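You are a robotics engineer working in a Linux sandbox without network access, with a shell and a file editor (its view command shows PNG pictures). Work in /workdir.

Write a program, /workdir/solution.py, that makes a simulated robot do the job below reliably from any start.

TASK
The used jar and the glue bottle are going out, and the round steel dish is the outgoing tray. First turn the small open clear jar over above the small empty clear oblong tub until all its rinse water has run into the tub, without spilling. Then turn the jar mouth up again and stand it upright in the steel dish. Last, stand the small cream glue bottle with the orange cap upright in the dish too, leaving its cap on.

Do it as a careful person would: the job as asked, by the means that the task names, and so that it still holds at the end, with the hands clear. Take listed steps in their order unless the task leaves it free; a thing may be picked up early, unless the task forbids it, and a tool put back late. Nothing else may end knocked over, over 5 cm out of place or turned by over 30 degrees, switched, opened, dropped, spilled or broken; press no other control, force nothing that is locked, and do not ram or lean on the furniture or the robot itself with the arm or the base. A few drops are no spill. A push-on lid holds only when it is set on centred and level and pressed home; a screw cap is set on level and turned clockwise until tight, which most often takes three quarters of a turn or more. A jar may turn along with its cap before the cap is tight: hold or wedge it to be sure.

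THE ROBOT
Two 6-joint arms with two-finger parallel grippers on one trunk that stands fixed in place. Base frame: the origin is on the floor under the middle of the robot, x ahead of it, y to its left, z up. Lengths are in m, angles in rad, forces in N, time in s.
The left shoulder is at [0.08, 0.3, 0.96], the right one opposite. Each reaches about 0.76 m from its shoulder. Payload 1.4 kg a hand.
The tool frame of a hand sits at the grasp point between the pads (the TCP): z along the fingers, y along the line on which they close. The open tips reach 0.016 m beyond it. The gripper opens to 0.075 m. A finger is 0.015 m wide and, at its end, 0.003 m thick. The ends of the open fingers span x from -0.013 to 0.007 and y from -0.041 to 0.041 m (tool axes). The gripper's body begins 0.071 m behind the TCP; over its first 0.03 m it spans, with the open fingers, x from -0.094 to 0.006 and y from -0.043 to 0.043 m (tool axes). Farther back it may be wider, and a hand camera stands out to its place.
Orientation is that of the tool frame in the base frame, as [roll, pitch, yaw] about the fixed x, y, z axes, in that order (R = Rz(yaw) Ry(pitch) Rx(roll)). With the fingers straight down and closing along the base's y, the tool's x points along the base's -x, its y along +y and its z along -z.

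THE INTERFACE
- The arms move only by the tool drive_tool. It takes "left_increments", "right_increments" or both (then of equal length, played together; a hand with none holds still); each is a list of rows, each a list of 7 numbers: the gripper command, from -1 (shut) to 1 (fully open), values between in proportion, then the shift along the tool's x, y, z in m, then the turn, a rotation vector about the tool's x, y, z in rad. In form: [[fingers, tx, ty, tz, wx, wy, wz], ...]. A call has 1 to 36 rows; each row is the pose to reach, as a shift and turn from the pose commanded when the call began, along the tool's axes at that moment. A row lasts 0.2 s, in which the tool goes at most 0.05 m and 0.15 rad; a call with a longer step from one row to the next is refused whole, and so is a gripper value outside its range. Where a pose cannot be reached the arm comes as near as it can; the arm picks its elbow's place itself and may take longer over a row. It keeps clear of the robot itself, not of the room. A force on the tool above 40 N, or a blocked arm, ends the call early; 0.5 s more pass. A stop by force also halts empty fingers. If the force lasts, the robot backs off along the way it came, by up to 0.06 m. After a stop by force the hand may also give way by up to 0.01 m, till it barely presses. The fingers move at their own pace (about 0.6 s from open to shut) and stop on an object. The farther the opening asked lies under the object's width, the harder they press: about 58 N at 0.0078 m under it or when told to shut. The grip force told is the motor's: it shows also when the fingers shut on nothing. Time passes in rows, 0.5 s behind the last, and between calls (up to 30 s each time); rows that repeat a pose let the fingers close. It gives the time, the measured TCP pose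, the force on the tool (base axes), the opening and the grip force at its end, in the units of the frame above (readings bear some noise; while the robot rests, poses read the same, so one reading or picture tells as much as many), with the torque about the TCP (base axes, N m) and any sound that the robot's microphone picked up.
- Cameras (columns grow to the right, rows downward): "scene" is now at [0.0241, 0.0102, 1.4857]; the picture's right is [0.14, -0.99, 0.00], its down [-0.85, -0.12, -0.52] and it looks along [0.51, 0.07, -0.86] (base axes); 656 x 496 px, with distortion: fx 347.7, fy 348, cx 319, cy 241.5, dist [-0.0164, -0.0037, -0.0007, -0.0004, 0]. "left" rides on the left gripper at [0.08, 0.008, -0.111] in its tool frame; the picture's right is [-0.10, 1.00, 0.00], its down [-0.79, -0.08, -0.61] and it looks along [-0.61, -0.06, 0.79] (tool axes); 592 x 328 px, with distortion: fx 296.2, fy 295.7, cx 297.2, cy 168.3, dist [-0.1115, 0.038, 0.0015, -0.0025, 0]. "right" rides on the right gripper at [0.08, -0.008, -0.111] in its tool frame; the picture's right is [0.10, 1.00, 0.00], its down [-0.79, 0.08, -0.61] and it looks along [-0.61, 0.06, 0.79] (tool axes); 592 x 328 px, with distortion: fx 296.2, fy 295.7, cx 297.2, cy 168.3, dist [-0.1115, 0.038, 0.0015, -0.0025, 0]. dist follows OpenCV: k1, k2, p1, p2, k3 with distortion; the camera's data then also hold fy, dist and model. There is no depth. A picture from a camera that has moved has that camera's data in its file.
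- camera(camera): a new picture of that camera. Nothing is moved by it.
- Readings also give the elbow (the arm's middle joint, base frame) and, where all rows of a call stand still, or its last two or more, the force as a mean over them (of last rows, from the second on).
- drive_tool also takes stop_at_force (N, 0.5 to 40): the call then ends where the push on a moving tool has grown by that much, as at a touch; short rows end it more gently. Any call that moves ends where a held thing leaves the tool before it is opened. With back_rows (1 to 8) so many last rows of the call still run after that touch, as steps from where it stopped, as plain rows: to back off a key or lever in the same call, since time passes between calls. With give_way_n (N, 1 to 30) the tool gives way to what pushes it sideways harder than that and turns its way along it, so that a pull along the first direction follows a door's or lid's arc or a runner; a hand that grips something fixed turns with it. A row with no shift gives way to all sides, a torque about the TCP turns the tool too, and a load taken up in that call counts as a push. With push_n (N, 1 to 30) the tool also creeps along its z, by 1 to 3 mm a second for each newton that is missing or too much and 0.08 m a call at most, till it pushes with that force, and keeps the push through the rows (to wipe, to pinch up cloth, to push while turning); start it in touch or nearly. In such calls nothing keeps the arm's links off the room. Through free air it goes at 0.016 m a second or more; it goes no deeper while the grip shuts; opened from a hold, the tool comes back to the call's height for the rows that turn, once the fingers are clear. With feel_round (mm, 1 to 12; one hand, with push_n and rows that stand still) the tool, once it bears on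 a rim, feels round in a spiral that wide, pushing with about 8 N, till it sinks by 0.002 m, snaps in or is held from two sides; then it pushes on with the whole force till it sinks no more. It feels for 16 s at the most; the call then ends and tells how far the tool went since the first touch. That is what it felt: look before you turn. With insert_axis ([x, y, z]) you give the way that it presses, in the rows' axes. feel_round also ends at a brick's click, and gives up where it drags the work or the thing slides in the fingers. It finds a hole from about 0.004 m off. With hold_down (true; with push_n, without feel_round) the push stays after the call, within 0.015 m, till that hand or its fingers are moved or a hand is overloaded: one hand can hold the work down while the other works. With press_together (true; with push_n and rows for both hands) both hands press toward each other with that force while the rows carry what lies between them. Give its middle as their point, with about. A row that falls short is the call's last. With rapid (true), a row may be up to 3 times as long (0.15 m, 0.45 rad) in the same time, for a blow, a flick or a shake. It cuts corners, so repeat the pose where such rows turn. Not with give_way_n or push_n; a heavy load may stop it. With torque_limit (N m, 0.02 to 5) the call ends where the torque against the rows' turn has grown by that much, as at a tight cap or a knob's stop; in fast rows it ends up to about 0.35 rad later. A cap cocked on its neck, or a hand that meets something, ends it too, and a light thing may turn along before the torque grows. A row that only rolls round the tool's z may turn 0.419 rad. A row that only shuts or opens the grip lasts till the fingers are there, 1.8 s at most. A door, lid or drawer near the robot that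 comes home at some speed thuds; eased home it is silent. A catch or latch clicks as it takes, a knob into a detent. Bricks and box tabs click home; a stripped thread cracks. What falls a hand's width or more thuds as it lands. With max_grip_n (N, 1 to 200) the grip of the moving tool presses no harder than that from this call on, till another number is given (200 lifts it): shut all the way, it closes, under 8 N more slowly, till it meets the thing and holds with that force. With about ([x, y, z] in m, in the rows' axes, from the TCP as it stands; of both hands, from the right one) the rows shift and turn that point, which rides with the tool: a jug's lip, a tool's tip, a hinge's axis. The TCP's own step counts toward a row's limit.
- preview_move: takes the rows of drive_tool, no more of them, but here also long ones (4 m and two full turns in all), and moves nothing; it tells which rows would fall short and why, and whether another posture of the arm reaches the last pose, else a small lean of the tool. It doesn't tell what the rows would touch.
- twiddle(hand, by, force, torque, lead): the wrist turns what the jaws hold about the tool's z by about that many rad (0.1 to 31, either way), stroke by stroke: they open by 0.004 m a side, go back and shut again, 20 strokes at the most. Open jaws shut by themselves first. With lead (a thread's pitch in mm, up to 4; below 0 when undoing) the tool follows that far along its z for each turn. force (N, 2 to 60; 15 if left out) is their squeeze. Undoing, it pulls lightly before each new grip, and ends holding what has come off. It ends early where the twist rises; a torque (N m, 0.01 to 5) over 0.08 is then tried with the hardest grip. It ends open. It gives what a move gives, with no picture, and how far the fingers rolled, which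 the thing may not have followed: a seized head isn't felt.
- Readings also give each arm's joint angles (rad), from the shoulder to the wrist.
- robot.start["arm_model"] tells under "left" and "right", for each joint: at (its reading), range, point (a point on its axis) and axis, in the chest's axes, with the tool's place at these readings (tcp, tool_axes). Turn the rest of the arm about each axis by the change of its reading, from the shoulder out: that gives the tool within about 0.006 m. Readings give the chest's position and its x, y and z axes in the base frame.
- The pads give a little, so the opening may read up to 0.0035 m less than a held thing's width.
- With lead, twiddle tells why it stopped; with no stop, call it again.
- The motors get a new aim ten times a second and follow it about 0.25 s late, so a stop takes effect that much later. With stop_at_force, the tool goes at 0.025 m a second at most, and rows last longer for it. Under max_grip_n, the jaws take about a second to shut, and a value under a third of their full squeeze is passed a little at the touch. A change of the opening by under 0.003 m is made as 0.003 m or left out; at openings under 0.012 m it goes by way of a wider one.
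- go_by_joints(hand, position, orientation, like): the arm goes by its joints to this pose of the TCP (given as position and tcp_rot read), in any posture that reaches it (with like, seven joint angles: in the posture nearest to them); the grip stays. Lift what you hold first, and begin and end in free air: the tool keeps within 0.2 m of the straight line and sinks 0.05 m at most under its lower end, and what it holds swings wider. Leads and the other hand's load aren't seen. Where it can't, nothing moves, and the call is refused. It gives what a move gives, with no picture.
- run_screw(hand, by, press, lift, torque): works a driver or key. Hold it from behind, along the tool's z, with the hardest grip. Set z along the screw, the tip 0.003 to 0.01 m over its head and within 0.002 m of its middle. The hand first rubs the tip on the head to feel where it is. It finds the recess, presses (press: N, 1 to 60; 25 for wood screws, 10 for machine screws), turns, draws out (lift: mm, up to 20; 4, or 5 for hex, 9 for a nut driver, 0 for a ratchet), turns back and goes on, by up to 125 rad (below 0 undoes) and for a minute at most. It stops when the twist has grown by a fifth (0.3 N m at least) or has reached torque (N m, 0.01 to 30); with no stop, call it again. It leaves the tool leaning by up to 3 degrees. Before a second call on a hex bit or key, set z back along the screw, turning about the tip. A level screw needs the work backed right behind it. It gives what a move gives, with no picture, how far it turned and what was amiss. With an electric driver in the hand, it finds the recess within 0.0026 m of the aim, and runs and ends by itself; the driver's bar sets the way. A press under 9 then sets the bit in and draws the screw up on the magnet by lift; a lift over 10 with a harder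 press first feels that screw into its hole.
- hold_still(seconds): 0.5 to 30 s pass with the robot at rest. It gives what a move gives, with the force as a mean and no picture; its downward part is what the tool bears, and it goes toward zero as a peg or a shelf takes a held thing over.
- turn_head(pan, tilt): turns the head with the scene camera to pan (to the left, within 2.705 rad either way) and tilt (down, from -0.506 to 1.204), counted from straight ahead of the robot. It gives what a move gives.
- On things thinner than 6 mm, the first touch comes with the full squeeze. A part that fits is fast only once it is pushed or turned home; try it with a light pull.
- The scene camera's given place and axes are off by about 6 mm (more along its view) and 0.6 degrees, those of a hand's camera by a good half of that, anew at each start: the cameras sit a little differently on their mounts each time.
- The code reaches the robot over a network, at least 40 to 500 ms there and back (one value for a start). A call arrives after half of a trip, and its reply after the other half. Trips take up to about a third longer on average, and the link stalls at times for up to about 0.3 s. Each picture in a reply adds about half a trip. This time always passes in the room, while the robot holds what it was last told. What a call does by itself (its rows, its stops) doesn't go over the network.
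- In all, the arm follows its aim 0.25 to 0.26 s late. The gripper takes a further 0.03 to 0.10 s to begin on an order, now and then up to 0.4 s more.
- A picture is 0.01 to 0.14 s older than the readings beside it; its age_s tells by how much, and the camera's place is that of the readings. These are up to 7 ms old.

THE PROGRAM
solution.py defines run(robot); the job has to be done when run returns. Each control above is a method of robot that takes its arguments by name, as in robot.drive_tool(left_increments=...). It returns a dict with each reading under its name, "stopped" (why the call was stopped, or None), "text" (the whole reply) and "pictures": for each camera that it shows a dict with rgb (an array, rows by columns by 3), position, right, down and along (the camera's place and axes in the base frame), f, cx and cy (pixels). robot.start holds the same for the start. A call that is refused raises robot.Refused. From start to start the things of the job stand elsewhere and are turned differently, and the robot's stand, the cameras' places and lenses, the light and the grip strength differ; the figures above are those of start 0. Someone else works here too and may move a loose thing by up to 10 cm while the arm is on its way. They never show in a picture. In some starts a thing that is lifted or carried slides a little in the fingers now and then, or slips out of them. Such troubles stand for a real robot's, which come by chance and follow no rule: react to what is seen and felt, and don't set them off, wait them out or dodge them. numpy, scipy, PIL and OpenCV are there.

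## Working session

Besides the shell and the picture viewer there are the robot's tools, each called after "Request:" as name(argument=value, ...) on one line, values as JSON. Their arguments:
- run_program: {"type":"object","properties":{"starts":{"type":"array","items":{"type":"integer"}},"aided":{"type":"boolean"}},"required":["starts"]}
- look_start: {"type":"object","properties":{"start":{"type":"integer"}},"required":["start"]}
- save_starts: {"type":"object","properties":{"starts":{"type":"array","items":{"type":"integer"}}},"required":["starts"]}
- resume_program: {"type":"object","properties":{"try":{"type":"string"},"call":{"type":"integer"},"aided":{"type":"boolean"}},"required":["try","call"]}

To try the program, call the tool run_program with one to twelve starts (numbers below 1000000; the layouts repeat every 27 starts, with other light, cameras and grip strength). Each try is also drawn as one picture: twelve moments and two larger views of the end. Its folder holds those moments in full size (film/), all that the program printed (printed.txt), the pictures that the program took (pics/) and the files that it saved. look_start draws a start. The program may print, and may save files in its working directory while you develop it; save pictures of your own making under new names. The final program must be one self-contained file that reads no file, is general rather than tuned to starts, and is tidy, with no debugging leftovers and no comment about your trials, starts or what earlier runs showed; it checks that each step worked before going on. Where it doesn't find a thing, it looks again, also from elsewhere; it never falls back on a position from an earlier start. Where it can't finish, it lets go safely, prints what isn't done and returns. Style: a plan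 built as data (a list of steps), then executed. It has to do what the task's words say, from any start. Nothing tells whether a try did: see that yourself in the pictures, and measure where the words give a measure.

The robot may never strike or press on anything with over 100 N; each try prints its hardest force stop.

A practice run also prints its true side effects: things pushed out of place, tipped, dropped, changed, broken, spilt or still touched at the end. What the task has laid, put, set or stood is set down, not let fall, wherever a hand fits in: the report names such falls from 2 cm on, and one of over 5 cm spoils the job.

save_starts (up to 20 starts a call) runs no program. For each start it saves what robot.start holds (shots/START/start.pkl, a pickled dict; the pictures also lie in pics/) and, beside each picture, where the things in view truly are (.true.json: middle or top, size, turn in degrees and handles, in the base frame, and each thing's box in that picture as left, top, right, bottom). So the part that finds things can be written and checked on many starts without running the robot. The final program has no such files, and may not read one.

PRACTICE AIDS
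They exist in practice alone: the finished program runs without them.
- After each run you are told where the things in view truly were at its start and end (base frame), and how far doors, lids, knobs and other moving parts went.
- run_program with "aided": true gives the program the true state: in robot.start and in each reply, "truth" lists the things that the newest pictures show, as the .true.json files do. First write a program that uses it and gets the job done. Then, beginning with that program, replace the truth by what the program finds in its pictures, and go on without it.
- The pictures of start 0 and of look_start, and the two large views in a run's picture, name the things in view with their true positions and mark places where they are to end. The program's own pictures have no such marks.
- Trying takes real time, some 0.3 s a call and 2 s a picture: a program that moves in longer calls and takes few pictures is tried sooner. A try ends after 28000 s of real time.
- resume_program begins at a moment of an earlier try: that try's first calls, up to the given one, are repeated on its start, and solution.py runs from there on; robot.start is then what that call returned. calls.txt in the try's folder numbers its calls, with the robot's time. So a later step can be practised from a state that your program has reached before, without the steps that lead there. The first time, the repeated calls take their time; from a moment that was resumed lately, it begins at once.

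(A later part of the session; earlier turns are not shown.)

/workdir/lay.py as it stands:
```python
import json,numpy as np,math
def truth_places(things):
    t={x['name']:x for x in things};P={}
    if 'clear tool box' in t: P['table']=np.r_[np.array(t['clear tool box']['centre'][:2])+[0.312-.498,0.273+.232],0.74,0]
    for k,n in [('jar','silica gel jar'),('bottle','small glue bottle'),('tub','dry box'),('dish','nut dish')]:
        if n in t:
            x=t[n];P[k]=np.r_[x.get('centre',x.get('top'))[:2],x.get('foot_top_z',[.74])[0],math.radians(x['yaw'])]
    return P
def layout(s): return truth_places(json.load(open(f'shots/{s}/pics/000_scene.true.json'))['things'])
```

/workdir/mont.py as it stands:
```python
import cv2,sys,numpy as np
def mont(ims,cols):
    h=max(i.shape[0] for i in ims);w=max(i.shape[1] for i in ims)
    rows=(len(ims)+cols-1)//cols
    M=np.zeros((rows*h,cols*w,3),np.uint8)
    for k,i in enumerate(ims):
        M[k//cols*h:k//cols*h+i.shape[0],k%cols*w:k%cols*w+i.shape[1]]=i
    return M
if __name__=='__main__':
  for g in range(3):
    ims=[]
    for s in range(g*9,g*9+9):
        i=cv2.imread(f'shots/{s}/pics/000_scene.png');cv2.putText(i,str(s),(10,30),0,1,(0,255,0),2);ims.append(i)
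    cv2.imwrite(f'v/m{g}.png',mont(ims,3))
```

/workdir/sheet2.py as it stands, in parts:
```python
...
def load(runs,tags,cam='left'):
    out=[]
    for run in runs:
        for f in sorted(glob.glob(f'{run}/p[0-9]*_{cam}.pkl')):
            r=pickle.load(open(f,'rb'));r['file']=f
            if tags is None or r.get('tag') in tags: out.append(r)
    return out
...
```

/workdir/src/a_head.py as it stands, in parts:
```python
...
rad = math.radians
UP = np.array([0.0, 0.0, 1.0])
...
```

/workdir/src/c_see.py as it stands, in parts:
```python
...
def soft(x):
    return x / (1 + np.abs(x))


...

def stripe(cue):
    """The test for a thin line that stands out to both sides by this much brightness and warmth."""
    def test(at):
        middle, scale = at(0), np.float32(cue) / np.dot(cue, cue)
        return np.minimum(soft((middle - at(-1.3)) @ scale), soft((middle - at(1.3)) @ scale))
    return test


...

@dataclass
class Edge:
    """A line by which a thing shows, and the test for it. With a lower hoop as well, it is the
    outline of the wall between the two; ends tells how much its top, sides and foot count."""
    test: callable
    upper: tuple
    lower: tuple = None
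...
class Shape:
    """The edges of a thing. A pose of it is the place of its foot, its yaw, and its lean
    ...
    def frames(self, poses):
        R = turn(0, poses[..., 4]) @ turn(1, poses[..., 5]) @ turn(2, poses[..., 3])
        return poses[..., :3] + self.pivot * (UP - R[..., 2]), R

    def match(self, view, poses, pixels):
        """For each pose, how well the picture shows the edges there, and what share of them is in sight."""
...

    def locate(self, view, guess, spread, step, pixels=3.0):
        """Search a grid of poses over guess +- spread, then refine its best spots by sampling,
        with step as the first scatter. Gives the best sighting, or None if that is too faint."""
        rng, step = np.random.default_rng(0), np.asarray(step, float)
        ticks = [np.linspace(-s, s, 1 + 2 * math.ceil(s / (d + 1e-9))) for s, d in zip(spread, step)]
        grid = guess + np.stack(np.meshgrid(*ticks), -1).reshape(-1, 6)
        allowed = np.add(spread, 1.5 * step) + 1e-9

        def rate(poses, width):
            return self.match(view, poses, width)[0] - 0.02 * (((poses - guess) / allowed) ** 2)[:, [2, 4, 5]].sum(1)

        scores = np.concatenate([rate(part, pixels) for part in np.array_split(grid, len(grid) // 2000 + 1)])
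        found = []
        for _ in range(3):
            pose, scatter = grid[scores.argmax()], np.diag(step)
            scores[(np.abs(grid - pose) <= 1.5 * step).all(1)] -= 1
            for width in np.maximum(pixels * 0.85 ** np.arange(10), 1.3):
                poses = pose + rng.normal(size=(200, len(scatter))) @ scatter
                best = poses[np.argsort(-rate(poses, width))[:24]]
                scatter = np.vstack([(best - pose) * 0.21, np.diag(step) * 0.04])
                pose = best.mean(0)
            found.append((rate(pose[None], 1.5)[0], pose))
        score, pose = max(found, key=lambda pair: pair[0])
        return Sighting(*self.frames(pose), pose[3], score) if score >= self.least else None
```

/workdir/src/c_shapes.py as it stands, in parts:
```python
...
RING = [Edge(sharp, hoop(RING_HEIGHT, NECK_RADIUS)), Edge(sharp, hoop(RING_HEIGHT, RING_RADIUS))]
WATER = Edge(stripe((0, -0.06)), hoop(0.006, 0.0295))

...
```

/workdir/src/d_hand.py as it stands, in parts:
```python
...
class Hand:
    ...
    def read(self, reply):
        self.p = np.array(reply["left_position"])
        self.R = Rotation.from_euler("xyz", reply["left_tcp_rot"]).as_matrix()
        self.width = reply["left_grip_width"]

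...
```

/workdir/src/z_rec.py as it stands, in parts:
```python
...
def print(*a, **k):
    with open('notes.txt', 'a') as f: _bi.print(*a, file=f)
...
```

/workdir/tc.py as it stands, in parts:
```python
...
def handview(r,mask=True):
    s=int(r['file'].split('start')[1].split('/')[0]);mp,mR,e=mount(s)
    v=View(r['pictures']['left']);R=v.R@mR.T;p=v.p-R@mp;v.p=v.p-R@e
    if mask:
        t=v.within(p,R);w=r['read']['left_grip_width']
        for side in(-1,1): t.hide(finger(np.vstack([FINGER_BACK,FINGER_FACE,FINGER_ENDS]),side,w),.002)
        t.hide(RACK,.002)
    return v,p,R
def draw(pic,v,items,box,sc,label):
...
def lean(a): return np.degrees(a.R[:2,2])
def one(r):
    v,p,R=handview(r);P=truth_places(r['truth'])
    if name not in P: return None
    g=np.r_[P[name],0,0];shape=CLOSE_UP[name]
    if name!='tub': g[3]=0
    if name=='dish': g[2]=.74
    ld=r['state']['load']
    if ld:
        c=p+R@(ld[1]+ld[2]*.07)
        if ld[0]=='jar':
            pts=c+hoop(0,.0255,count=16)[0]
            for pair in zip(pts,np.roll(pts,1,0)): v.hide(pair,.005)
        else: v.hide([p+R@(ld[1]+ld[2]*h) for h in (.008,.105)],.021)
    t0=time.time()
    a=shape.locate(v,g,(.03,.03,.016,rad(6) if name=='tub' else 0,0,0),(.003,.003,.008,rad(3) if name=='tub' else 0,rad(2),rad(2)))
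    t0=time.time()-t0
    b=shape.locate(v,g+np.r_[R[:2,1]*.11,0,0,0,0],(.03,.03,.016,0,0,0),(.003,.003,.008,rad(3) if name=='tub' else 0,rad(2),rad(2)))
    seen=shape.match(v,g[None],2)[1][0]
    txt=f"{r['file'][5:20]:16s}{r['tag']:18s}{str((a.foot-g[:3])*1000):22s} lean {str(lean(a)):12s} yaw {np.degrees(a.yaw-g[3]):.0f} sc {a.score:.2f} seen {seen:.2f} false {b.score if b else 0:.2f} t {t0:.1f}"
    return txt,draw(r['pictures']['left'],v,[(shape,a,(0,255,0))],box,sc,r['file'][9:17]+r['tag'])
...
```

```bash
cd /workdir && python3 - <<'E'
s=open('tc.py').read()
s=s.replace('''def one(r):''','''def measure(v,name,g,reach):
    shape=CLOSE_UP[name];shape.least=-1
    d=4.5*np.linalg.norm(g[:3]+UP*shape.pivot-v.p)/v.focal[0];sp=rad(3)*(name=='tub')
    a=shape.locate(v,g,(reach,reach,min(reach,.018),2*sp,0,0),(d,d,3*d,sp,rad(2),rad(2)))
    g2=np.r_[a.foot+shape.pivot*(a.R[:,2]-UP),a.yaw,0,0]
    return shape.locate(v,g2,(d/2,d/2,2*d,0,rad(4.5),rad(4.5)),(d/2,d/2,2*d,sp/2,rad(1.5),rad(1.5)),2.5)
def one(r):''')
import re
s=re.sub(r"    a=shape.locate\(v,g,\(.03.*\n","    a=measure(v,name,g,.03)\n",s)
s=re.sub(r"    b=shape.locate\(v,g\+np.r_.*\n","    b=measure(v,name,g+np.r_[R[:2,1]*.11,0,0,0,0],.03)\n",s)
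open('tc.py','w').write(s)
E
export OMP_NUM_THREADS=1 OPENBLAS_NUM_THREADS=1; python3 tc.py jar '010_start12,010_start5,011_start2,011_start9' 'jar 0.1,jar 0.04,jar 0' '200,50,410,260' 1.3 6 24;  python3 tc.py bottle '010_*,009_*' 'bottle 0.1,bottle 0.04,bottle 0' '200,0,410,300' 1.2 6 18
```

```text
010_start12/p00 jar 0.1           [11.9 -0.2  7.8]       lean [-5.3 -0.1]  yaw 0 sc 0.37 seen 1.00 false 0.13 t 0.4
010_start12/p00 jar 0.04          [4.2 1.7 9.9]          lean [-4.8  0.1]  yaw 0 sc 0.45 seen 1.00 false 0.09 t 0.5
010_start12/p00 jar 0             [-0.4  2.9 11.2]       lean [0.3 3.5]    yaw 0 sc 0.34 seen 0.90 false 0.09 t 0.7
010_start5/p003 jar 0.1           [9.  5.9 3.2]          lean [-6.6 -0.5]  yaw 0 sc 0.40 seen 1.00 false 0.07 t 0.4
010_start5/p004 jar 0.04          [1.1 4.4 0.8]          lean [-2.7 -0.6]  yaw 0 sc 0.41 seen 1.00 false 0.07 t 0.5
010_start5/p005 jar 0             [-2.8  4.   2. ]       lean [-0.3 -0.2]  yaw 0 sc 0.37 seen 0.90 false 0.07 t 0.7
011_start2/p003 jar 0.1           [ 2.4 -4.   3.6]       lean [-1.8  0.5]  yaw 0 sc 0.46 seen 1.00 false 0.08 t 0.4
011_start2/p004 jar 0.04          [ 0.7 -2.8  3.8]       lean [-1.9 -0. ]  yaw 0 sc 0.48 seen 1.00 false 0.09 t 0.5
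011_start2/p005 jar 0             [-0.8 -2.6  4.7]       lean [-0.8  0.6]  yaw 0 sc 0.39 seen 0.84 false 0.09 t 0.8
011_start9/p003 jar 0.1           [ 2.  -2.9  2.8]       lean [-0.   1.2]  yaw 0 sc 0.44 seen 1.00 false 0.10 t 0.4
011_start9/p004 jar 0.04          [ 1.5 -1.1  4.2]       lean [0.1 0.9]    yaw 0 sc 0.43 seen 1.00 false 0.08 t 0.5
011_start9/p005 jar 0             [1.4 0.  4.2]          lean [-0.   0.9]  yaw 0 sc 0.36 seen 0.84 false 0.08 t 0.8
010_start11/p02 bottle 0.1        [ 0.6  3.  -3.2]       lean [ 0.6 -0.8]  yaw 0 sc 0.49 seen 1.00 false 0.13 t 0.5
010_start11/p02 bottle 0.04       [ 1.   0.4 -6.7]       lean [-0.3 -1.6]  yaw 0 sc 0.56 seen 1.00 false 0.15 t 0.6
010_start11/p02 bottle 0          [ 0.7 -0.1 -4.1]       lean [ 0.3 -0.8]  yaw 0 sc 0.55 seen 0.85 false 0.12 t 0.9
010_start12/p02 bottle 0.1        [ 15.1  -4.5 -10.3]    lean [-5.4  2.3]  yaw 0 sc 0.35 seen 1.00 false 0.24 t 0.6
010_start12/p02 bottle 0.04       [10.3 -0.6 -4.2]       lean [-5.4  1.6]  yaw 0 sc 0.37 seen 1.00 false 0.29 t 0.6
010_start12/p02 bottle 0          [ 2.2  3.2 -2. ]       lean [-3.  -0.1]  yaw 0 sc 0.26 seen 0.91 false 0.21 t 0.8
010_start2/p024 bottle 0.1        [  2.7 -12.5  -8.2]    lean [-0.8  1. ]  yaw 0 sc 0.45 seen 0.88 false 0.11 t 0.6
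010_start2/p025 bottle 0.04       [ 1.9 -2.5 -1.2]       lean [-0.7 -1.1]  yaw 0 sc 0.54 seen 1.00 false 0.13 t 0.7
010_start2/p026 bottle 0          [ 0.8 -1.9 -1.1]       lean [-0.4 -1.4]  yaw 0 sc 0.47 seen 0.78 false 0.11 t 0.8
010_start3/p024 bottle 0.1        [-0.4 -9.6 -8.9]       lean [0.4 0.8]    yaw 0 sc 0.48 seen 0.91 false 0.21 t 0.5
010_start3/p025 bottle 0.04       [-1.9 -6.9 -3.3]       lean [0.4 1.2]    yaw 0 sc 0.52 seen 1.00 false 0.20 t 0.6
010_start3/p026 bottle 0          [-2.4 -5.3 -2. ]       lean [0.7 0.5]    yaw 0 sc 0.46 seen 0.74 false 0.21 t 0.8
010_start5/p024 bottle 0.1        [ 16.7 -26.   -4.8]    lean [-5.   1.3]  yaw 0 sc 0.43 seen 0.87 false 0.09 t 0.5
010_start5/p025 bottle 0.04       [  8.3 -22.6   1. ]    lean [-3.9  2.6]  yaw 0 sc 0.49 seen 1.00 false 0.16 t 0.7
010_start5/p026 bottle 0          [  5.  -20.9  -9.2]    lean [-2.3 -0.3]  yaw 0 sc 0.31 seen 0.82 false 0.13 t 0.8
010_start6/p024 bottle 0.1        [ 2.  -3.9 -2.3]       lean [-0.8  0.6]  yaw 0 sc 0.50 seen 1.00 false 0.09 t 0.5
010_start6/p025 bottle 0.04       [ 1.9 -4.   0. ]       lean [-0.9  1. ]  yaw 0 sc 0.56 seen 1.00 false 0.10 t 0.6
010_start6/p026 bottle 0          [ 3.8  0.6 -0.2]       lean [-2.2 -1. ]  yaw 0 sc 0.53 seen 1.00 false 0.07 t 1.0
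010_start7/p024 bottle 0.1        [ 6.2  1.  -1.4]       lean [-2.4 -1.1]  yaw 0 sc 0.48 seen 1.00 false 0.26 t 0.5
010_start7/p025 bottle 0.04       [ 3.6  0.2 -1.8]       lean [-2.9 -2. ]  yaw 0 sc 0.36 seen 1.00 false 0.26 t 0.8
010_start7/p026 bottle 0          [ 1.2 -1.5 -0.7]       lean [-1.7 -0.6]  yaw 0 sc 0.34 seen 0.96 false 0.21 t 1.1
010_start8/p024 bottle 0.1        [11.  -0.9  3.7]       lean [-4.4 -0.8]  yaw 0 sc 0.40 seen 1.00 false 0.14 t 0.5
010_start8/p025 bottle 0.04       [ 3.6 -4.2  3.1]       lean [-1.6  0.9]  yaw 0 sc 0.40 seen 1.00 false 0.13 t 0.6
010_start8/p026 bottle 0          [ 3.4 -3.5  0.8]       lean [-2.7 -0.4]  yaw 0 sc 0.39 seen 0.85 false 0.14 t 0.8
009_start1/p024 bottle 0.1        [-2.6  3.3 -3.6]       lean [ 1.1 -0.2]  yaw 0 sc 0.47 seen 1.00 false 0.27 t 0.6
009_start1/p025 bottle 0.04       [-1.9  2.  -1.8]       lean [ 1.  -1.8]  yaw 0 sc 0.42 seen 1.00 false 0.21 t 0.8
009_start1/p026 bottle 0          [-0.7  2.8 -6.7]       lean [2. 1.]      yaw 0 sc 0.34 seen 0.94 false 0.19 t 1.1
009_start2/p040 bottle 0.1        [  3.  -10.2  -9.9]    lean [-0.9 -0.9]  yaw 0 sc 0.49 seen 0.88 false 0.10 t 0.5
009_start2/p041 bottle 0.04       [ 1.2 -3.2 -1.8]       lean [-0.4 -1.1]  yaw 0 sc 0.54 seen 1.00 false 0.14 t 0.7
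009_start2/p042 bottle 0          [ 1.2 -3.9 -1.7]       lean [-0.7 -0.5]  yaw 0 sc 0.43 seen 0.76 false 0.12 t 0.9
```

View /workdir/v/a.png

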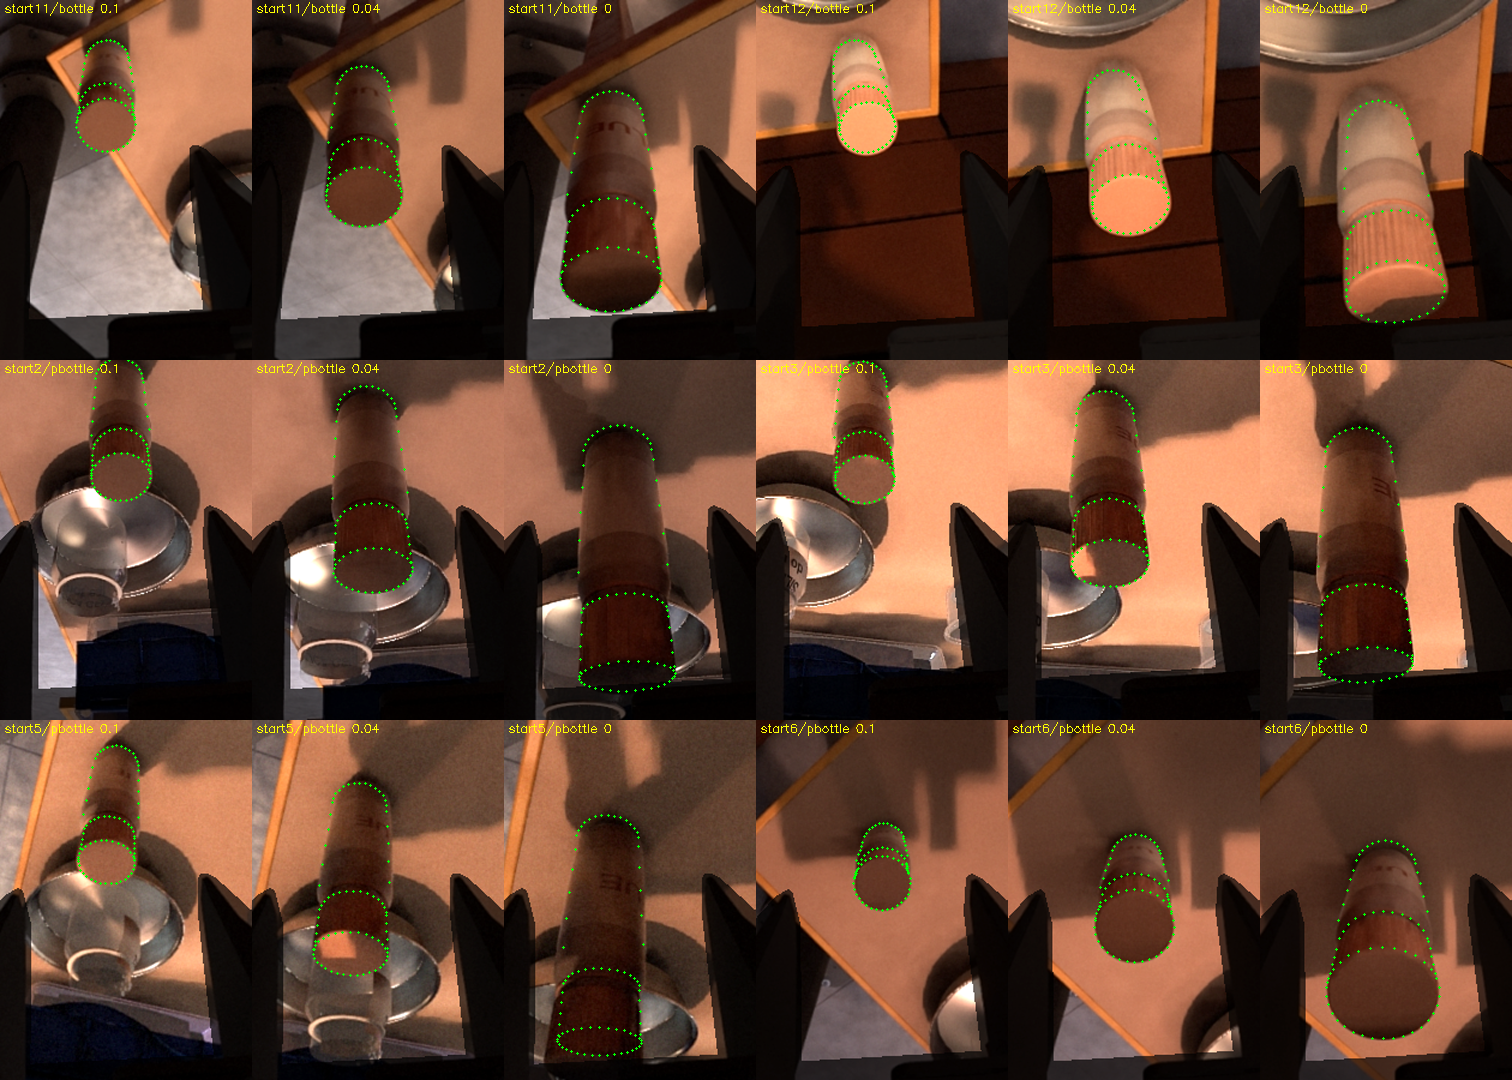

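```bash
cd /workdir && sed -i 's/return shape.locate(v,g2,.*/return shape.locate(v,g2,(0,0,2*d,0,rad(6.6),rad(6.6)),(d\/2,d\/2,2*d,sp\/2,rad(1.1),rad(1.1)),2.5)/' tc.py
export OMP_NUM_THREADS=1 OPENBLAS_NUM_THREADS=1; python3 tc.py jar '010_start12,010_start5,011_start2,011_start9' 'jar 0.1,jar 0.04,jar 0' '200,50,410,260' 1.3 6 24;  python3 tc.py dish '010_*,009_*' 'jar dish 0.1,jar dish 0.045,jar dish 0.012' '140,0,470,300' .8 6 24
```

```text
010_start12/p00 jar 0.1           [11.9 -0.2  7.7]       lean [-5.4 -0.1]  yaw 0 sc 0.37 seen 1.00 false 0.13 t 0.3
010_start12/p00 jar 0.04          [ 4.2  1.7 10.3]       lean [-3.6  0.1]  yaw 0 sc 0.44 seen 1.00 false 0.08 t 0.4
010_start12/p00 jar 0             [-0.4  2.9 11.3]       lean [0.3 2.3]    yaw 0 sc 0.35 seen 0.90 false 0.09 t 0.7
010_start5/p003 jar 0.1           [9.  5.9 3. ]          lean [-6.6 -0.4]  yaw 0 sc 0.40 seen 1.00 false 0.07 t 0.3
010_start5/p004 jar 0.04          [1.  4.4 0.8]          lean [-2.7 -0.6]  yaw 0 sc 0.42 seen 1.00 false 0.07 t 0.5
010_start5/p005 jar 0             [-2.8  4.   2.1]       lean [-0.2 -0.2]  yaw 0 sc 0.37 seen 0.90 false 0.08 t 0.7
011_start2/p003 jar 0.1           [ 2.4 -4.   3.5]       lean [-1.8  0.5]  yaw 0 sc 0.46 seen 1.00 false 0.08 t 0.4
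011_start2/p004 jar 0.04          [ 0.7 -2.8  3.9]       lean [-1.8 -0. ]  yaw 0 sc 0.48 seen 1.00 false 0.09 t 0.5
011_start2/p005 jar 0             [-0.8 -2.6  4.7]       lean [-0.8  0.6]  yaw 0 sc 0.39 seen 0.84 false 0.10 t 0.8
011_start9/p003 jar 0.1           [ 2.  -2.9  2.8]       lean [-0.   1.2]  yaw 0 sc 0.44 seen 1.00 false 0.10 t 0.4
011_start9/p004 jar 0.04          [ 1.5 -1.1  4.2]       lean [0.1 0.9]    yaw 0 sc 0.43 seen 1.00 false 0.08 t 0.5
011_start9/p005 jar 0             [1.4 0.  4.2]          lean [-0.   0.9]  yaw 0 sc 0.36 seen 0.84 false 0.08 t 0.8
010_start11/p01 jar dish 0.1      [ 0.5 -1.6  9.7]       lean [-0.2 -2.1]  yaw 0 sc 0.34 seen 0.38 false 0.06 t 0.5
010_start11/p01 jar dish 0.045    [ 1.6 -2.7  5.6]       lean [-2.4 -1.1]  yaw 0 sc 0.40 seen 0.61 false 0.07 t 0.4
010_start11/p01 jar dish 0.012    [ 2.6 -1.8  4.6]       lean [ 2.6 -4.5]  yaw 0 sc 0.42 seen 0.68 false 0.07 t 0.6
010_start12/p01 jar dish 0.1      [-11.  -26.4   3.4]    lean [-1.1  0.7]  yaw 0 sc 0.25 seen 0.33 false 0.06 t 0.5
010_start12/p01 jar dish 0.012    [-12.1 -19.4   0.8]    lean [-0.6  0.6]  yaw 0 sc 0.39 seen 0.69 false 0.08 t 0.6
010_start2/p017 jar dish 0.1      [-4.3 -8.9  6.5]       lean [1.2 1.3]    yaw 0 sc 0.30 seen 0.36 false 0.07 t 0.5
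010_start2/p018 jar dish 0.045    [-3.5 -7.   4.5]       lean [ 0.6 -3.1]  yaw 0 sc 0.44 seen 0.61 false 0.07 t 0.5
010_start2/p019 jar dish 0.012    [-3.5 -7.   4.1]       lean [ 1.6 -1.4]  yaw 0 sc 0.45 seen 0.69 false 0.08 t 0.6
010_start3/p017 jar dish 0.1      [ -3.7 -10.3   3.8]    lean [-1.8  1.8]  yaw 0 sc 0.30 seen 0.30 false 0.07 t 0.4
010_start3/p018 jar dish 0.045    [-4.6 -5.9  1.6]       lean [-1.3 -2.5]  yaw 0 sc 0.41 seen 0.60 false 0.07 t 0.4
010_start3/p019 jar dish 0.012    [-5.7 -4.6  0.5]       lean [-0.   0.8]  yaw 0 sc 0.44 seen 0.68 false 0.06 t 0.5
010_start5/p017 jar dish 0.1      [ -9.5 -32.1   9.4]    lean [-0.4  0.3]  yaw 0 sc 0.33 seen 0.41 false 0.11 t 0.4
010_start5/p018 jar dish 0.045    [-12.2 -26.4  10.5]    lean [-0.4  1.5]  yaw 0 sc 0.36 seen 0.58 false 0.08 t 0.5
010_start5/p019 jar dish 0.012    [-12.6 -24.3   9.6]    lean [-1.8  0.1]  yaw 0 sc 0.42 seen 0.68 false 0.13 t 0.6
010_start6/p017 jar dish 0.1      [-4.1 -4.   8.4]       lean [ 1.7 -4.4]  yaw 0 sc 0.32 seen 0.27 false 0.09 t 0.5
010_start6/p018 jar dish 0.045    [-2.9 -4.2  4. ]       lean [ 1.3 -3.5]  yaw 0 sc 0.29 seen 0.22 false 0.10 t 0.5
010_start6/p019 jar dish 0.012    [-4.5 -6.5 -1.1]       lean [ 1.4 -0.5]  yaw 0 sc 0.30 seen 0.28 false 0.10 t 0.6
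010_start7/p017 jar dish 0.1      [-3.3 -4.5  1.2]       lean [ 1.2 -4.3]  yaw 0 sc 0.34 seen 0.44 false 0.12 t 0.5
010_start7/p018 jar dish 0.045    [-4.6 -4.9  0.9]       lean [1.1 0.5]    yaw 0 sc 0.41 seen 0.57 false 0.11 t 0.6
010_start7/p019 jar dish 0.012    [-5.9 -4.8  0.3]       lean [-2.5 -0.4]  yaw 0 sc 0.46 seen 0.67 false 0.10 t 0.6
010_start8/p017 jar dish 0.1      [-1.4 -9.   5.4]       lean [-0.  -1.5]  yaw 0 sc 0.29 seen 0.22 false 0.11 t 0.4
010_start8/p018 jar dish 0.045    [ -2.9 -12.5   1.5]    lean [-1.7  1.1]  yaw 0 sc 0.30 seen 0.20 false 0.10 t 0.4
010_start8/p019 jar dish 0.012    [ -2.9 -11.3   0.9]    lean [-2.8 -2. ]  yaw 0 sc 0.34 seen 0.28 false 0.08 t 0.6
010_start9/p025 jar dish 0.1      [-6.  -9.4  8.6]       lean [-2.8 -0.1]  yaw 0 sc 0.23 seen 0.29 false 0.09 t 0.4
010_start9/p026 jar dish 0.1      [-8.3 -8.5  9.9]       lean [-0.3  1.2]  yaw 0 sc 0.19 seen 0.25 false 0.06 t 0.5
010_start9/p027 jar dish 0.045    [-5.4 -7.5  4.4]       lean [-4.1 -3.8]  yaw 0 sc 0.25 seen 0.15 false 0.11 t 0.5
010_start9/p028 jar dish 0.012    [-6.  -7.3  2.8]       lean [-0.8  2.4]  yaw 0 sc 0.27 seen 0.20 false 0.09 t 0.6
010_start9/p029 jar dish 0.012    [-6.1 -7.7  2. ]       lean [-1.7  3. ]  yaw 0 sc 0.27 seen 0.20 false 0.08 t 0.6
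010_start9/p030 jar dish 0.012    [-6.6 -6.9  2.9]       lean [3.  1.3]    yaw 0 sc 0.28 seen 0.20 false 0.09 t 0.5
010_start9/p031 jar dish 0.012    [-6.2 -7.4  2.7]       lean [0.2 2.1]    yaw 0 sc 0.27 seen 0.21 false 0.08 t 0.5
010_start9/p032 jar dish 0.012    [-6.7 -7.7  1.4]       lean [-0.4  0.6]  yaw 0 sc 0.26 seen 0.21 false 0.10 t 0.5
010_start9/p033 jar dish 0.012    [-5.2 -6.4  5.2]       lean [-1.2  3.2]  yaw 0 sc 0.26 seen 0.20 false 0.09 t 0.6
010_start9/p039 jar dish 0.1      [-7.5 -7.7  9.2]       lean [-0.7 -2.6]  yaw 0 sc 0.17 seen 0.21 false 0.07 t 0.5
010_start9/p040 jar dish 0.045    [-5.2 -5.4  9.3]       lean [ 2.  -3.9]  yaw 0 sc 0.26 seen 0.17 false 0.11 t 0.5
010_start9/p041 jar dish 0.012    [-6.3 -7.6  2.2]       lean [0.  2.7]    yaw 0 sc 0.28 seen 0.18 false 0.09 t 0.6
010_start9/p042 jar dish 0.012    [-6.2 -7.6  2.6]       lean [1.1 3.7]    yaw 0 sc 0.27 seen 0.18 false 0.10 t 0.6
010_start9/p043 jar dish 0.012    [-6.5 -7.8  1.6]       lean [-0.3  3.1]  yaw 0 sc 0.28 seen 0.18 false 0.10 t 0.6
010_start9/p044 jar dish 0.012    [-6.4 -7.6  2.4]       lean [0.7 2.2]    yaw 0 sc 0.28 seen 0.18 false 0.09 t 0.6
010_start9/p045 jar dish 0.012    [-6.9 -7.8  1.1]       lean [-1.2  2.4]  yaw 0 sc 0.27 seen 0.18 false 0.10 t 0.5
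010_start9/p046 jar dish 0.012    [-6.3 -6.9  3.7]       lean [2.4 2.3]    yaw 0 sc 0.28 seen 0.18 false 0.10 t 0.5
010_start9/p047 jar dish 0.012    [-6.9 -8.2  0.5]       lean [-0.2  2.4]  yaw 0 sc 0.26 seen 0.18 false 0.09 t 0.5
010_start9/p053 jar dish 0.1      [-7.9 -6.1 15.7]       lean [ 0.5 -0.4]  yaw 0 sc 0.15 seen 0.23 false 0.09 t 0.4
010_start9/p054 jar dish 0.045    [-4.6 -6.1  7.4]       lean [-2.2 -4.5]  yaw 0 sc 0.26 seen 0.17 false 0.09 t 0.5
010_start9/p055 jar dish 0.012    [-5.9 -7.   3.6]       lean [-0.8  2.2]  yaw 0 sc 0.27 seen 0.18 false 0.10 t 0.5
010_start9/p056 jar dish 0.012    [-6.2 -7.3  2.7]       lean [0.4 2. ]    yaw 0 sc 0.27 seen 0.18 false 0.10 t 0.5
010_start9/p057 jar dish 0.012    [-6.9 -7.9  1.4]       lean [1.1 2.2]    yaw 0 sc 0.28 seen 0.18 false 0.11 t 0.6
010_start9/p058 jar dish 0.012    [-7.1 -8.   1. ]       lean [-0.5  1.3]  yaw 0 sc 0.27 seen 0.18 false 0.10 t 0.5
010_start9/p059 jar dish 0.012    [-6.9 -7.9  1.6]       lean [1.5 1.9]    yaw 0 sc 0.27 seen 0.18 false 0.09 t 0.6
010_start9/p060 jar dish 0.012    [-7.3 -8.3  0. ]       lean [-0.5  2.1]  yaw 0 sc 0.27 seen 0.18 false 0.09 t 0.5
010_start9/p061 jar dish 0.012    [-6.4 -7.4  2.8]       lean [1.2 2.1]    yaw 0 sc 0.26 seen 0.18 false 0.11 t 0.5
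009_start1/p017 jar dish 0.1      [-4.7 -0.4  3.9]       lean [-3.   3.5]  yaw 0 sc 0.28 seen 0.34 false 0.10 t 0.4
009_start1/p018 jar dish 0.045    [-3.6 -2.7 -0.6]       lean [ 0.7 -3.2]  yaw 0 sc 0.26 seen 0.19 false 0.11 t 0.5
009_start1/p019 jar dish 0.012    [-1.1 -2.7  1.4]       lean [-3.5  3.5]  yaw 0 sc 0.30 seen 0.28 false 0.09 t 0.6
009_start2/p033 jar dish 0.1      [-8.1 -7.2 13.7]       lean [ 7.6 -1.8]  yaw 0 sc 0.25 seen 0.29 false 0.06 t 0.5
009_start2/p034 jar dish 0.045    [-3.9 -6.5  4.9]       lean [ 1.1 -3.9]  yaw 0 sc 0.42 seen 0.60 false 0.06 t 0.5
009_start2/p035 jar dish 0.012    [-3.  -6.5  3.6]       lean [ 2.9 -2.1]  yaw 0 sc 0.43 seen 0.68 false 0.06 t 0.6
```

View /workdir/v/a.png

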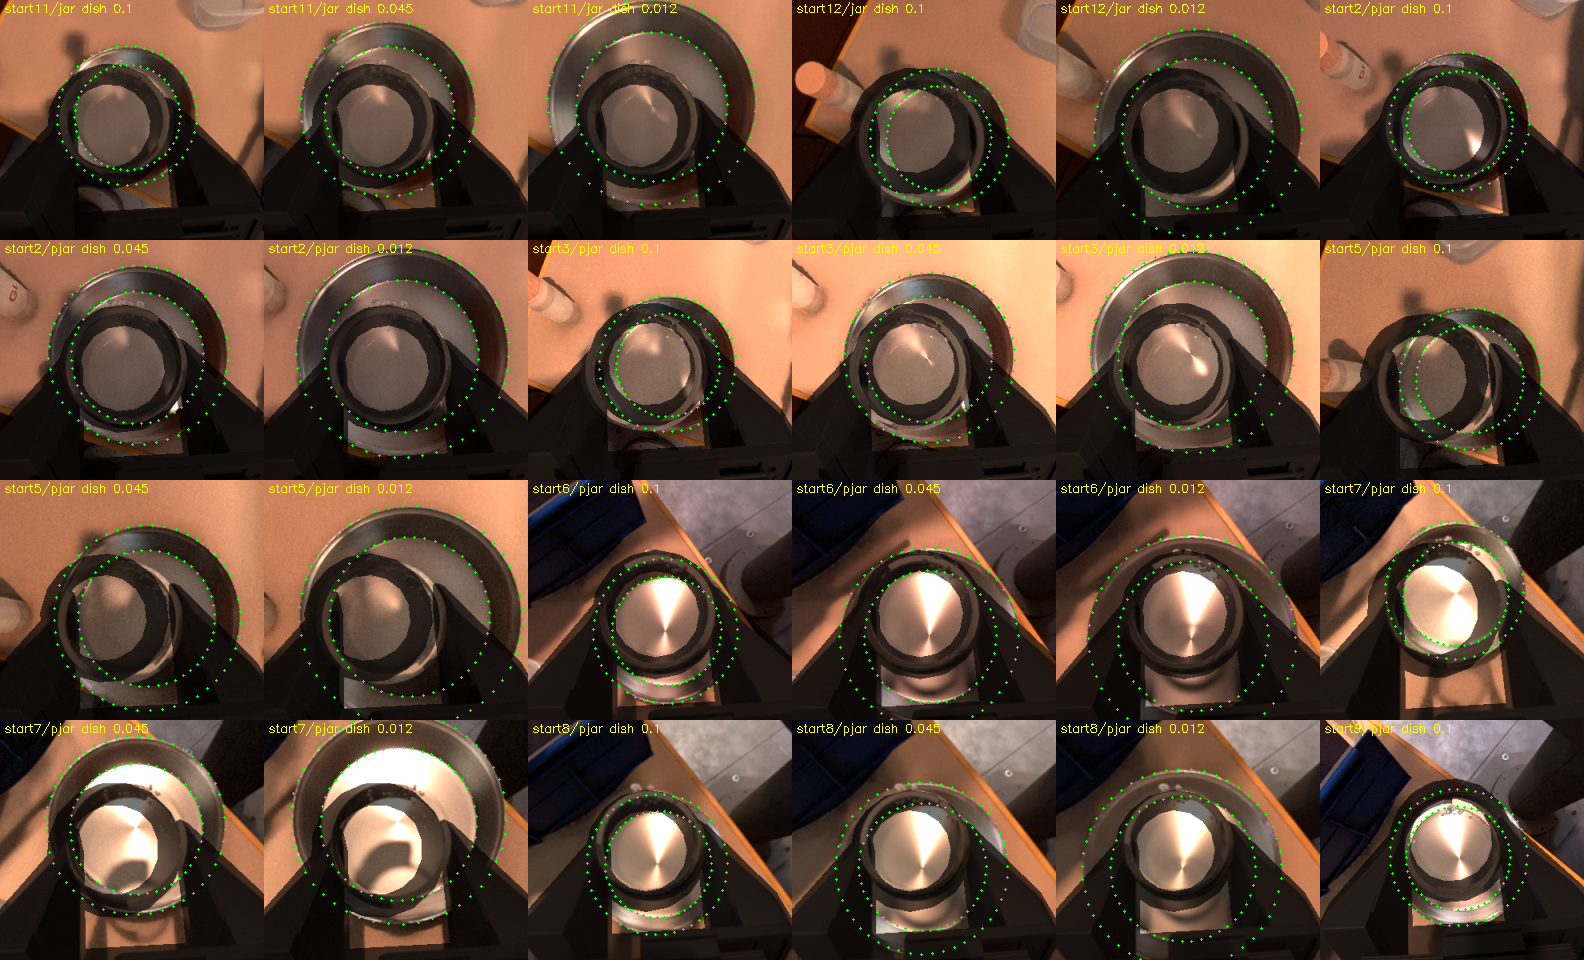

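```bash
cd /workdir && cat > t14.py <<'E'
from tc import *
np.set_printoptions(precision=2)
ims=[]
for r in sheet2.load(['runs/010_start5','runs/010_start12'],['jar 0.1','jar 0.04','jar 0']):
    v,p,R=handview(r);P=truth_places(r['truth']);g=np.r_[P['jar'][:3],0,0,0]
    a=measure(v,'jar',g,.03);sh=CLOSE_UP['jar']
    g2=np.r_[a.foot+sh.pivot*(a.R[:,2]-UP),0,0,0]
    L=np.radians(np.arange(-8,3,1.));poses=np.tile(g2,(len(L),1));poses[:,5]=L
    print(r['tag'],lean(a))
    for e in sh.edges: print('   ',Shape([e],0,sh.pivot).match(v,poses,1.5)[0])
    ims.append(draw(r['pictures']['left'],v,[(sh,a,(0,255,0))],(200,60,410,260),2.4,r['tag']))
cv2.imwrite('v/a.png',mont(ims,3))
E
python3 t14.py
```

```text
jar 0.1 [-6.6  -0.44]
    [0.37 0.37 0.37 0.37 0.37 0.37 0.36 0.36 0.36 0.36 0.36]
    [0.5  0.5  0.5  0.5  0.5  0.5  0.5  0.5  0.5  0.49 0.48]
    [-0.1   0.3   0.2  -0.23 -0.43 -0.42 -0.3  -0.3  -0.3  -0.24 -0.29]
jar 0.04 [-2.7  -0.59]
    [0.41 0.41 0.41 0.4  0.4  0.4  0.4  0.39 0.38 0.37 0.36]
    [0.31 0.32 0.33 0.33 0.34 0.34 0.34 0.34 0.34 0.34 0.34]
    [-0.32 -0.27 -0.3  -0.38 -0.25  0.15  0.02 -0.32 -0.42 -0.4  -0.36]
jar 0 [-0.25 -0.17]
    [0.26 0.27 0.27 0.28 0.28 0.28 0.29 0.29 0.3  0.3  0.3 ]
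    [0.15 0.15 0.15 0.15 0.15 0.16 0.17 0.18 0.18 0.17 0.15]
    [-0.29 -0.25 -0.27 -0.31 -0.32 -0.46 -0.47 -0.06  0.48 -0.33 -0.48]
jar 0.1 [-5.36 -0.12]
    [0.44 0.44 0.44 0.44 0.44 0.44 0.44 0.43 0.43 0.43 0.43]
    [0.33 0.32 0.33 0.33 0.34 0.34 0.33 0.33 0.34 0.34 0.33]
    [-0.24 -0.17  0.25  0.32 -0.07 -0.24 -0.26 -0.26 -0.16 -0.17 -0.25]
jar 0.04 [-3.57  0.12]
    [0.36 0.36 0.37 0.36 0.36 0.36 0.35 0.34 0.33 0.33 0.34]
    [0.39 0.39 0.39 0.39 0.39 0.39 0.39 0.4  0.4  0.4  0.39]
    [-0.3  -0.43 -0.47 -0.31  0.41  0.32 -0.34 -0.47 -0.46 -0.39 -0.41]
jar 0 [0.28 2.27]
    [0.28 0.28 0.29 0.29 0.29 0.28 0.28 0.27 0.26 0.26 0.25]
    [0.13 0.14 0.15 0.15 0.15 0.15 0.15 0.15 0.15 0.15 0.16]
    [-0.28 -0.32 -0.37 -0.34 -0.38 -0.38 -0.46 -0.5  -0.5  -0.51 -0.48]
```

View /workdir/v/a.png

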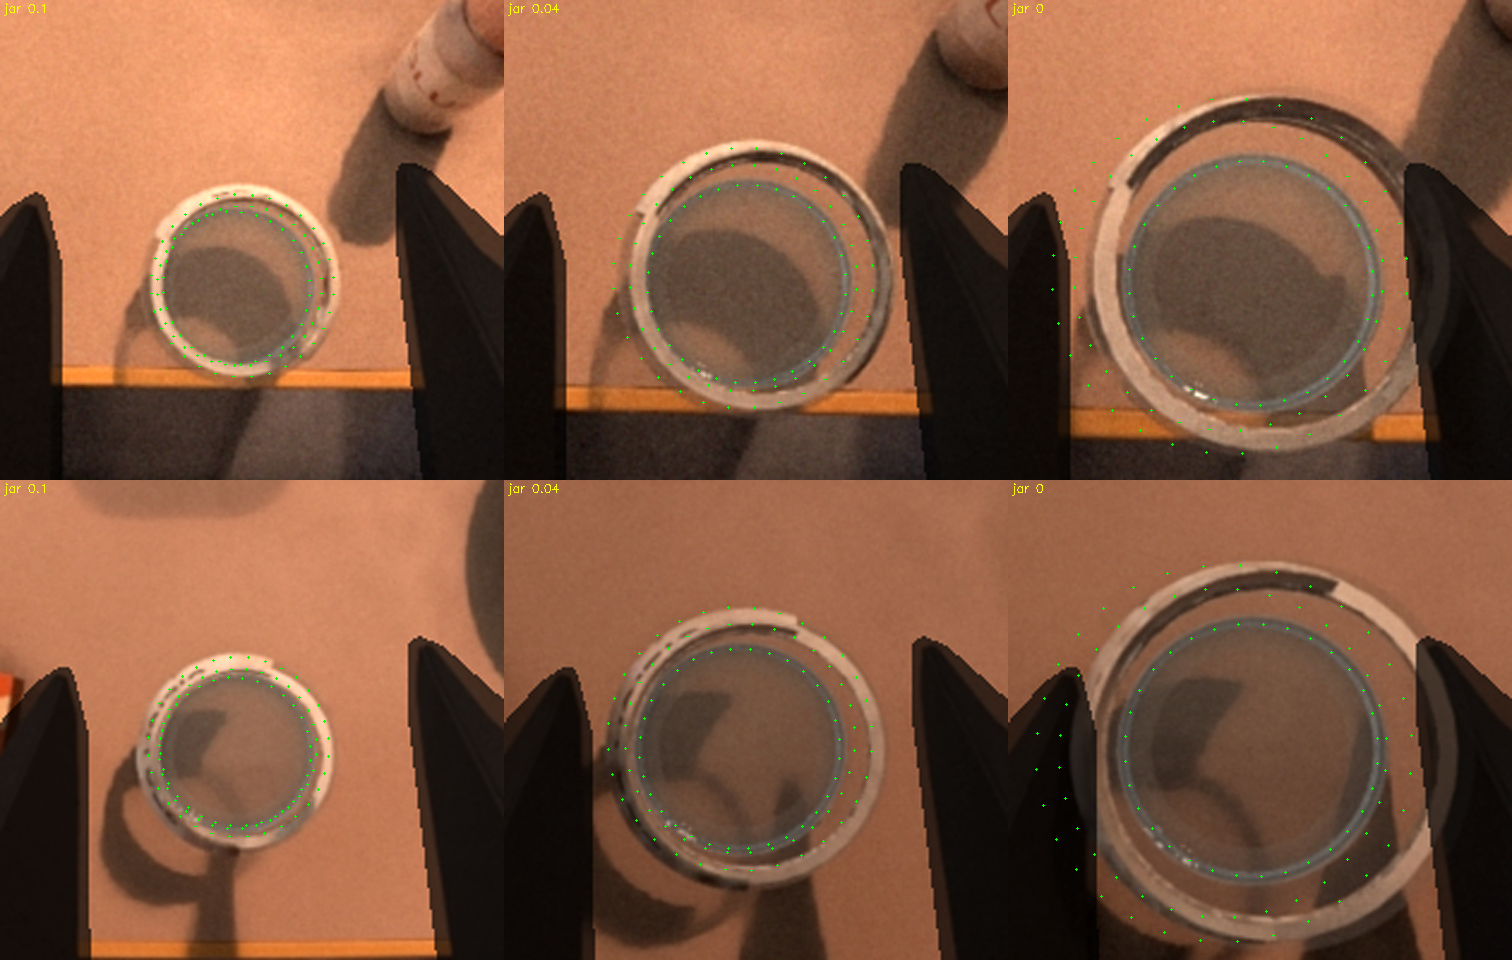

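```bash
cd /workdir && python3 - <<'E'
s=open('src/c_see.py').read()
a=s.index('    def locate(self')
s=s[:a]+'''    def locate(self, view, guess, spread, step, pixels=3.0):
        """Try poses in steps over guess +- spread, first the place and yaw, then the lean at the
        best spots, and refine those by sampling. Gives the best sighting, or None if it is too faint."""
        rng, step = np.random.default_rng(0), np.asarray(step, float)
        leaning = np.arange(6) > 3
        spots, leans = guess + lattice(spread * ~leaning, step), lattice(spread * leaning, step)
        scale = np.add(spread, 1.5 * step) + 1e-9

        def rate(poses, width):
            return self.match(view, poses, width)[0] - 0.02 * (((poses - guess) / scale) ** 2)[:, [2, 4, 5]].sum(1)

        scores = np.concatenate([rate(part, pixels) for part in np.array_split(spots, len(spots) // 2000 + 1)])
        found = []
        for _ in range(4):
            pose, scatter = spots[scores.argmax()], np.diag(step)
            scores[(np.abs(spots - pose) <= 1.5 * step).all(1)] -= 1
            pose = pose + leans[rate(pose + leans, pixels).argmax()]
            for width in np.maximum(pixels * 0.85 ** np.arange(10), 1.3):
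                poses = pose + rng.normal(size=(200, len(scatter))) @ scatter
                best = poses[np.argsort(-rate(poses, width))[:24]]
                scatter = np.vstack([(best - pose) * 0.21, np.diag(step) * 0.04])
                pose = best.mean(0)
            found.append((rate(pose[None], 1.5)[0], pose))
        score, pose = max(found, key=lambda pair: pair[0])
        return Sighting(*self.frames(pose), pose, score) if score >= self.least else None


'''
s=s.replace('''@dataclass
class Sighting:
    foot: np.ndarray
    R: np.ndarray
    yaw: float
''','''def lattice(spread, step):
    """All rows within +- spread, no more than step apart."""
    ticks = [np.linspace(-s, s, 1 + 2 * math.ceil(s / (d + 1e-9))) for s, d in zip(spread, step)]
    return np.stack(np.meshgrid(*ticks), -1).reshape(-1, len(ticks))


@dataclass
class Sighting:
    foot: np.ndarray
    R: np.ndarray
    pose: np.ndarray
''')
s=s.replace('''        return np.minimum(soft((middle - at(-1.3)) @ scale), soft((middle - at(1.3)) @ scale))''','''        return soft(np.maximum(np.minimum((middle - at(-1.3)) @ scale, (middle - at(1.3)) @ scale), floor))''').replace('def stripe(cue):','def stripe(cue, floor=-1.0):')
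open('src/c_see.py','w').write(s)
s=open('src/c_shapes.py').read().replace("stripe((0, -0.06))","stripe((0, -0.06), floor=0)");open('src/c_shapes.py','w').write(s)
s=open('tc.py').read()
a=s.index('    a=shape.locate(v,g,(reach');b=s.index('def one(r)')
s=s[:a]+"    return shape.locate(v,g,(reach,reach,min(reach,.018),2*sp,rad(6),rad(6)),(d,d,3*d,sp,rad(1.5),rad(1.5)))\n"+s[b:]
s=s.replace('a.yaw','a.pose[3]')
open('tc.py','w').write(s)
E
sed -i 's/a\.yaw/a.pose[3]/' t4.py
export OMP_NUM_THREADS=1 OPENBLAS_NUM_THREADS=1; python3 tc.py jar '010_start12,010_start5,010_start10,011_start2,011_start9' 'jar 0.1,jar 0.04,jar 0' '200,50,410,260' 1.3 6 24;  python3 tc.py tub '010_*' 'pre-pour' '200,0,592,300' 1 4 12
```

```text
010_start12/p00 jar 0.1           [11.9 -0.4  8.7]       lean [-6.6  2.6]  yaw 0 sc 0.39 seen 1.00 false 0.17 t 0.2
010_start12/p00 jar 0.04          [ 4.2  1.6 10.2]       lean [-5.9  2.2]  yaw 0 sc 0.49 seen 1.00 false 0.13 t 0.3
010_start12/p00 jar 0             [ -4.6  -1.2 -25.9]    lean [2.1 4.4]    yaw 0 sc 0.36 seen 0.90 false 0.11 t 0.4
010_start5/p003 jar 0.1           [9.  5.8 2. ]          lean [-6.  -0.1]  yaw 0 sc 0.41 seen 1.00 false 0.08 t 0.2
010_start5/p004 jar 0.04          [1.2 4.4 1.1]          lean [-6.  -0.5]  yaw 0 sc 0.48 seen 1.00 false 0.09 t 0.3
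010_start5/p005 jar 0             [-2.8  4.   2.1]       lean [-0.2 -0.2]  yaw 0 sc 0.37 seen 0.90 false 0.11 t 0.4
010_start10/p00 jar 0.1           [-5.4  3.5 -2.2]       lean [ 2.6 -2.1]  yaw 0 sc 0.38 seen 1.00 false 0.06 t 0.2
010_start10/p00 jar 0.04          [-2.   0.6 -2.4]       lean [ 2.1 -1.6]  yaw 0 sc 0.43 seen 1.00 false 0.07 t 0.3
010_start10/p00 jar 0             [-0.7 -1.7 -2.3]       lean [ 1.9 -1.6]  yaw 0 sc 0.40 seen 0.95 false 0.06 t 0.5
011_start2/p003 jar 0.1           [ 2.4 -3.9  3.3]       lean [-1.8  0.4]  yaw 0 sc 0.47 seen 1.00 false 0.09 t 0.2
011_start2/p004 jar 0.04          [ 0.7 -2.7  3.7]       lean [-1.9 -0.1]  yaw 0 sc 0.48 seen 1.00 false 0.10 t 0.4
011_start2/p005 jar 0             [-0.8 -2.6  4.8]       lean [-0.8  0.6]  yaw 0 sc 0.39 seen 0.84 false 0.11 t 0.7
011_start9/p003 jar 0.1           [ 2.1 -2.9  2.2]       lean [0.  1.2]    yaw 0 sc 0.45 seen 1.00 false 0.12 t 0.2
011_start9/p004 jar 0.04          [ 1.6 -1.1  3.9]       lean [0.  0.8]    yaw 0 sc 0.44 seen 1.00 false 0.10 t 0.3
011_start9/p005 jar 0             [ 1.4 -0.1  4.4]       lean [0. 1.]      yaw 0 sc 0.36 seen 0.84 false 0.09 t 0.5
010_start10/p01 pre-pour          [ 7.4 -8.1 -2.6]       lean [-2.4  1.3]  yaw 3 sc 0.30 seen 0.45 false 0.13 t 1.1
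010_start11/p01 pre-pour          [ 0.4 -1.8 -4.7]       lean [-0.7 -1.8]  yaw -1 sc 0.34 seen 0.55 false 0.12 t 0.8
010_start12/p01 pre-pour          [  3.6 -12.2  16.7]    lean [-3.   0.7]  yaw -0 sc 0.27 seen 0.53 false 0.15 t 1.1
010_start2/p010 pre-pour          [-0.6 -5.   6.4]       lean [ 0.8 -0.2]  yaw -0 sc 0.31 seen 0.51 false 0.14 t 1.1
010_start3/p010 pre-pour          [  0.6 -12.   10. ]    lean [-0.3  0.8]  yaw 2 sc 0.34 seen 0.59 false 0.13 t 0.7
010_start5/p010 pre-pour          [  8.7 -11.3  15.3]    lean [-3.4  2.7]  yaw -0 sc 0.32 seen 0.65 false 0.13 t 1.0
010_start6/p010 pre-pour          [ 1.1 -8.2  2.9]       lean [2.1 2.1]    yaw 0 sc 0.34 seen 0.60 false 0.31 t 1.0
010_start7/p010 pre-pour          [ 0.2 -9.7  5. ]       lean [-0.5 -1.6]  yaw -1 sc 0.26 seen 0.51 false 0.13 t 1.0
010_start8/p010 pre-pour          [  7.5 -18.8  11.8]    lean [-0.1  2.7]  yaw 4 sc 0.33 seen 0.56 false 0.09 t 0.7
010_start9/p018 pre-pour          [  5.3 -13.    2.8]    lean [1.2 3.1]    yaw 1 sc 0.35 seen 0.56 false 0.34 t 0.6
```

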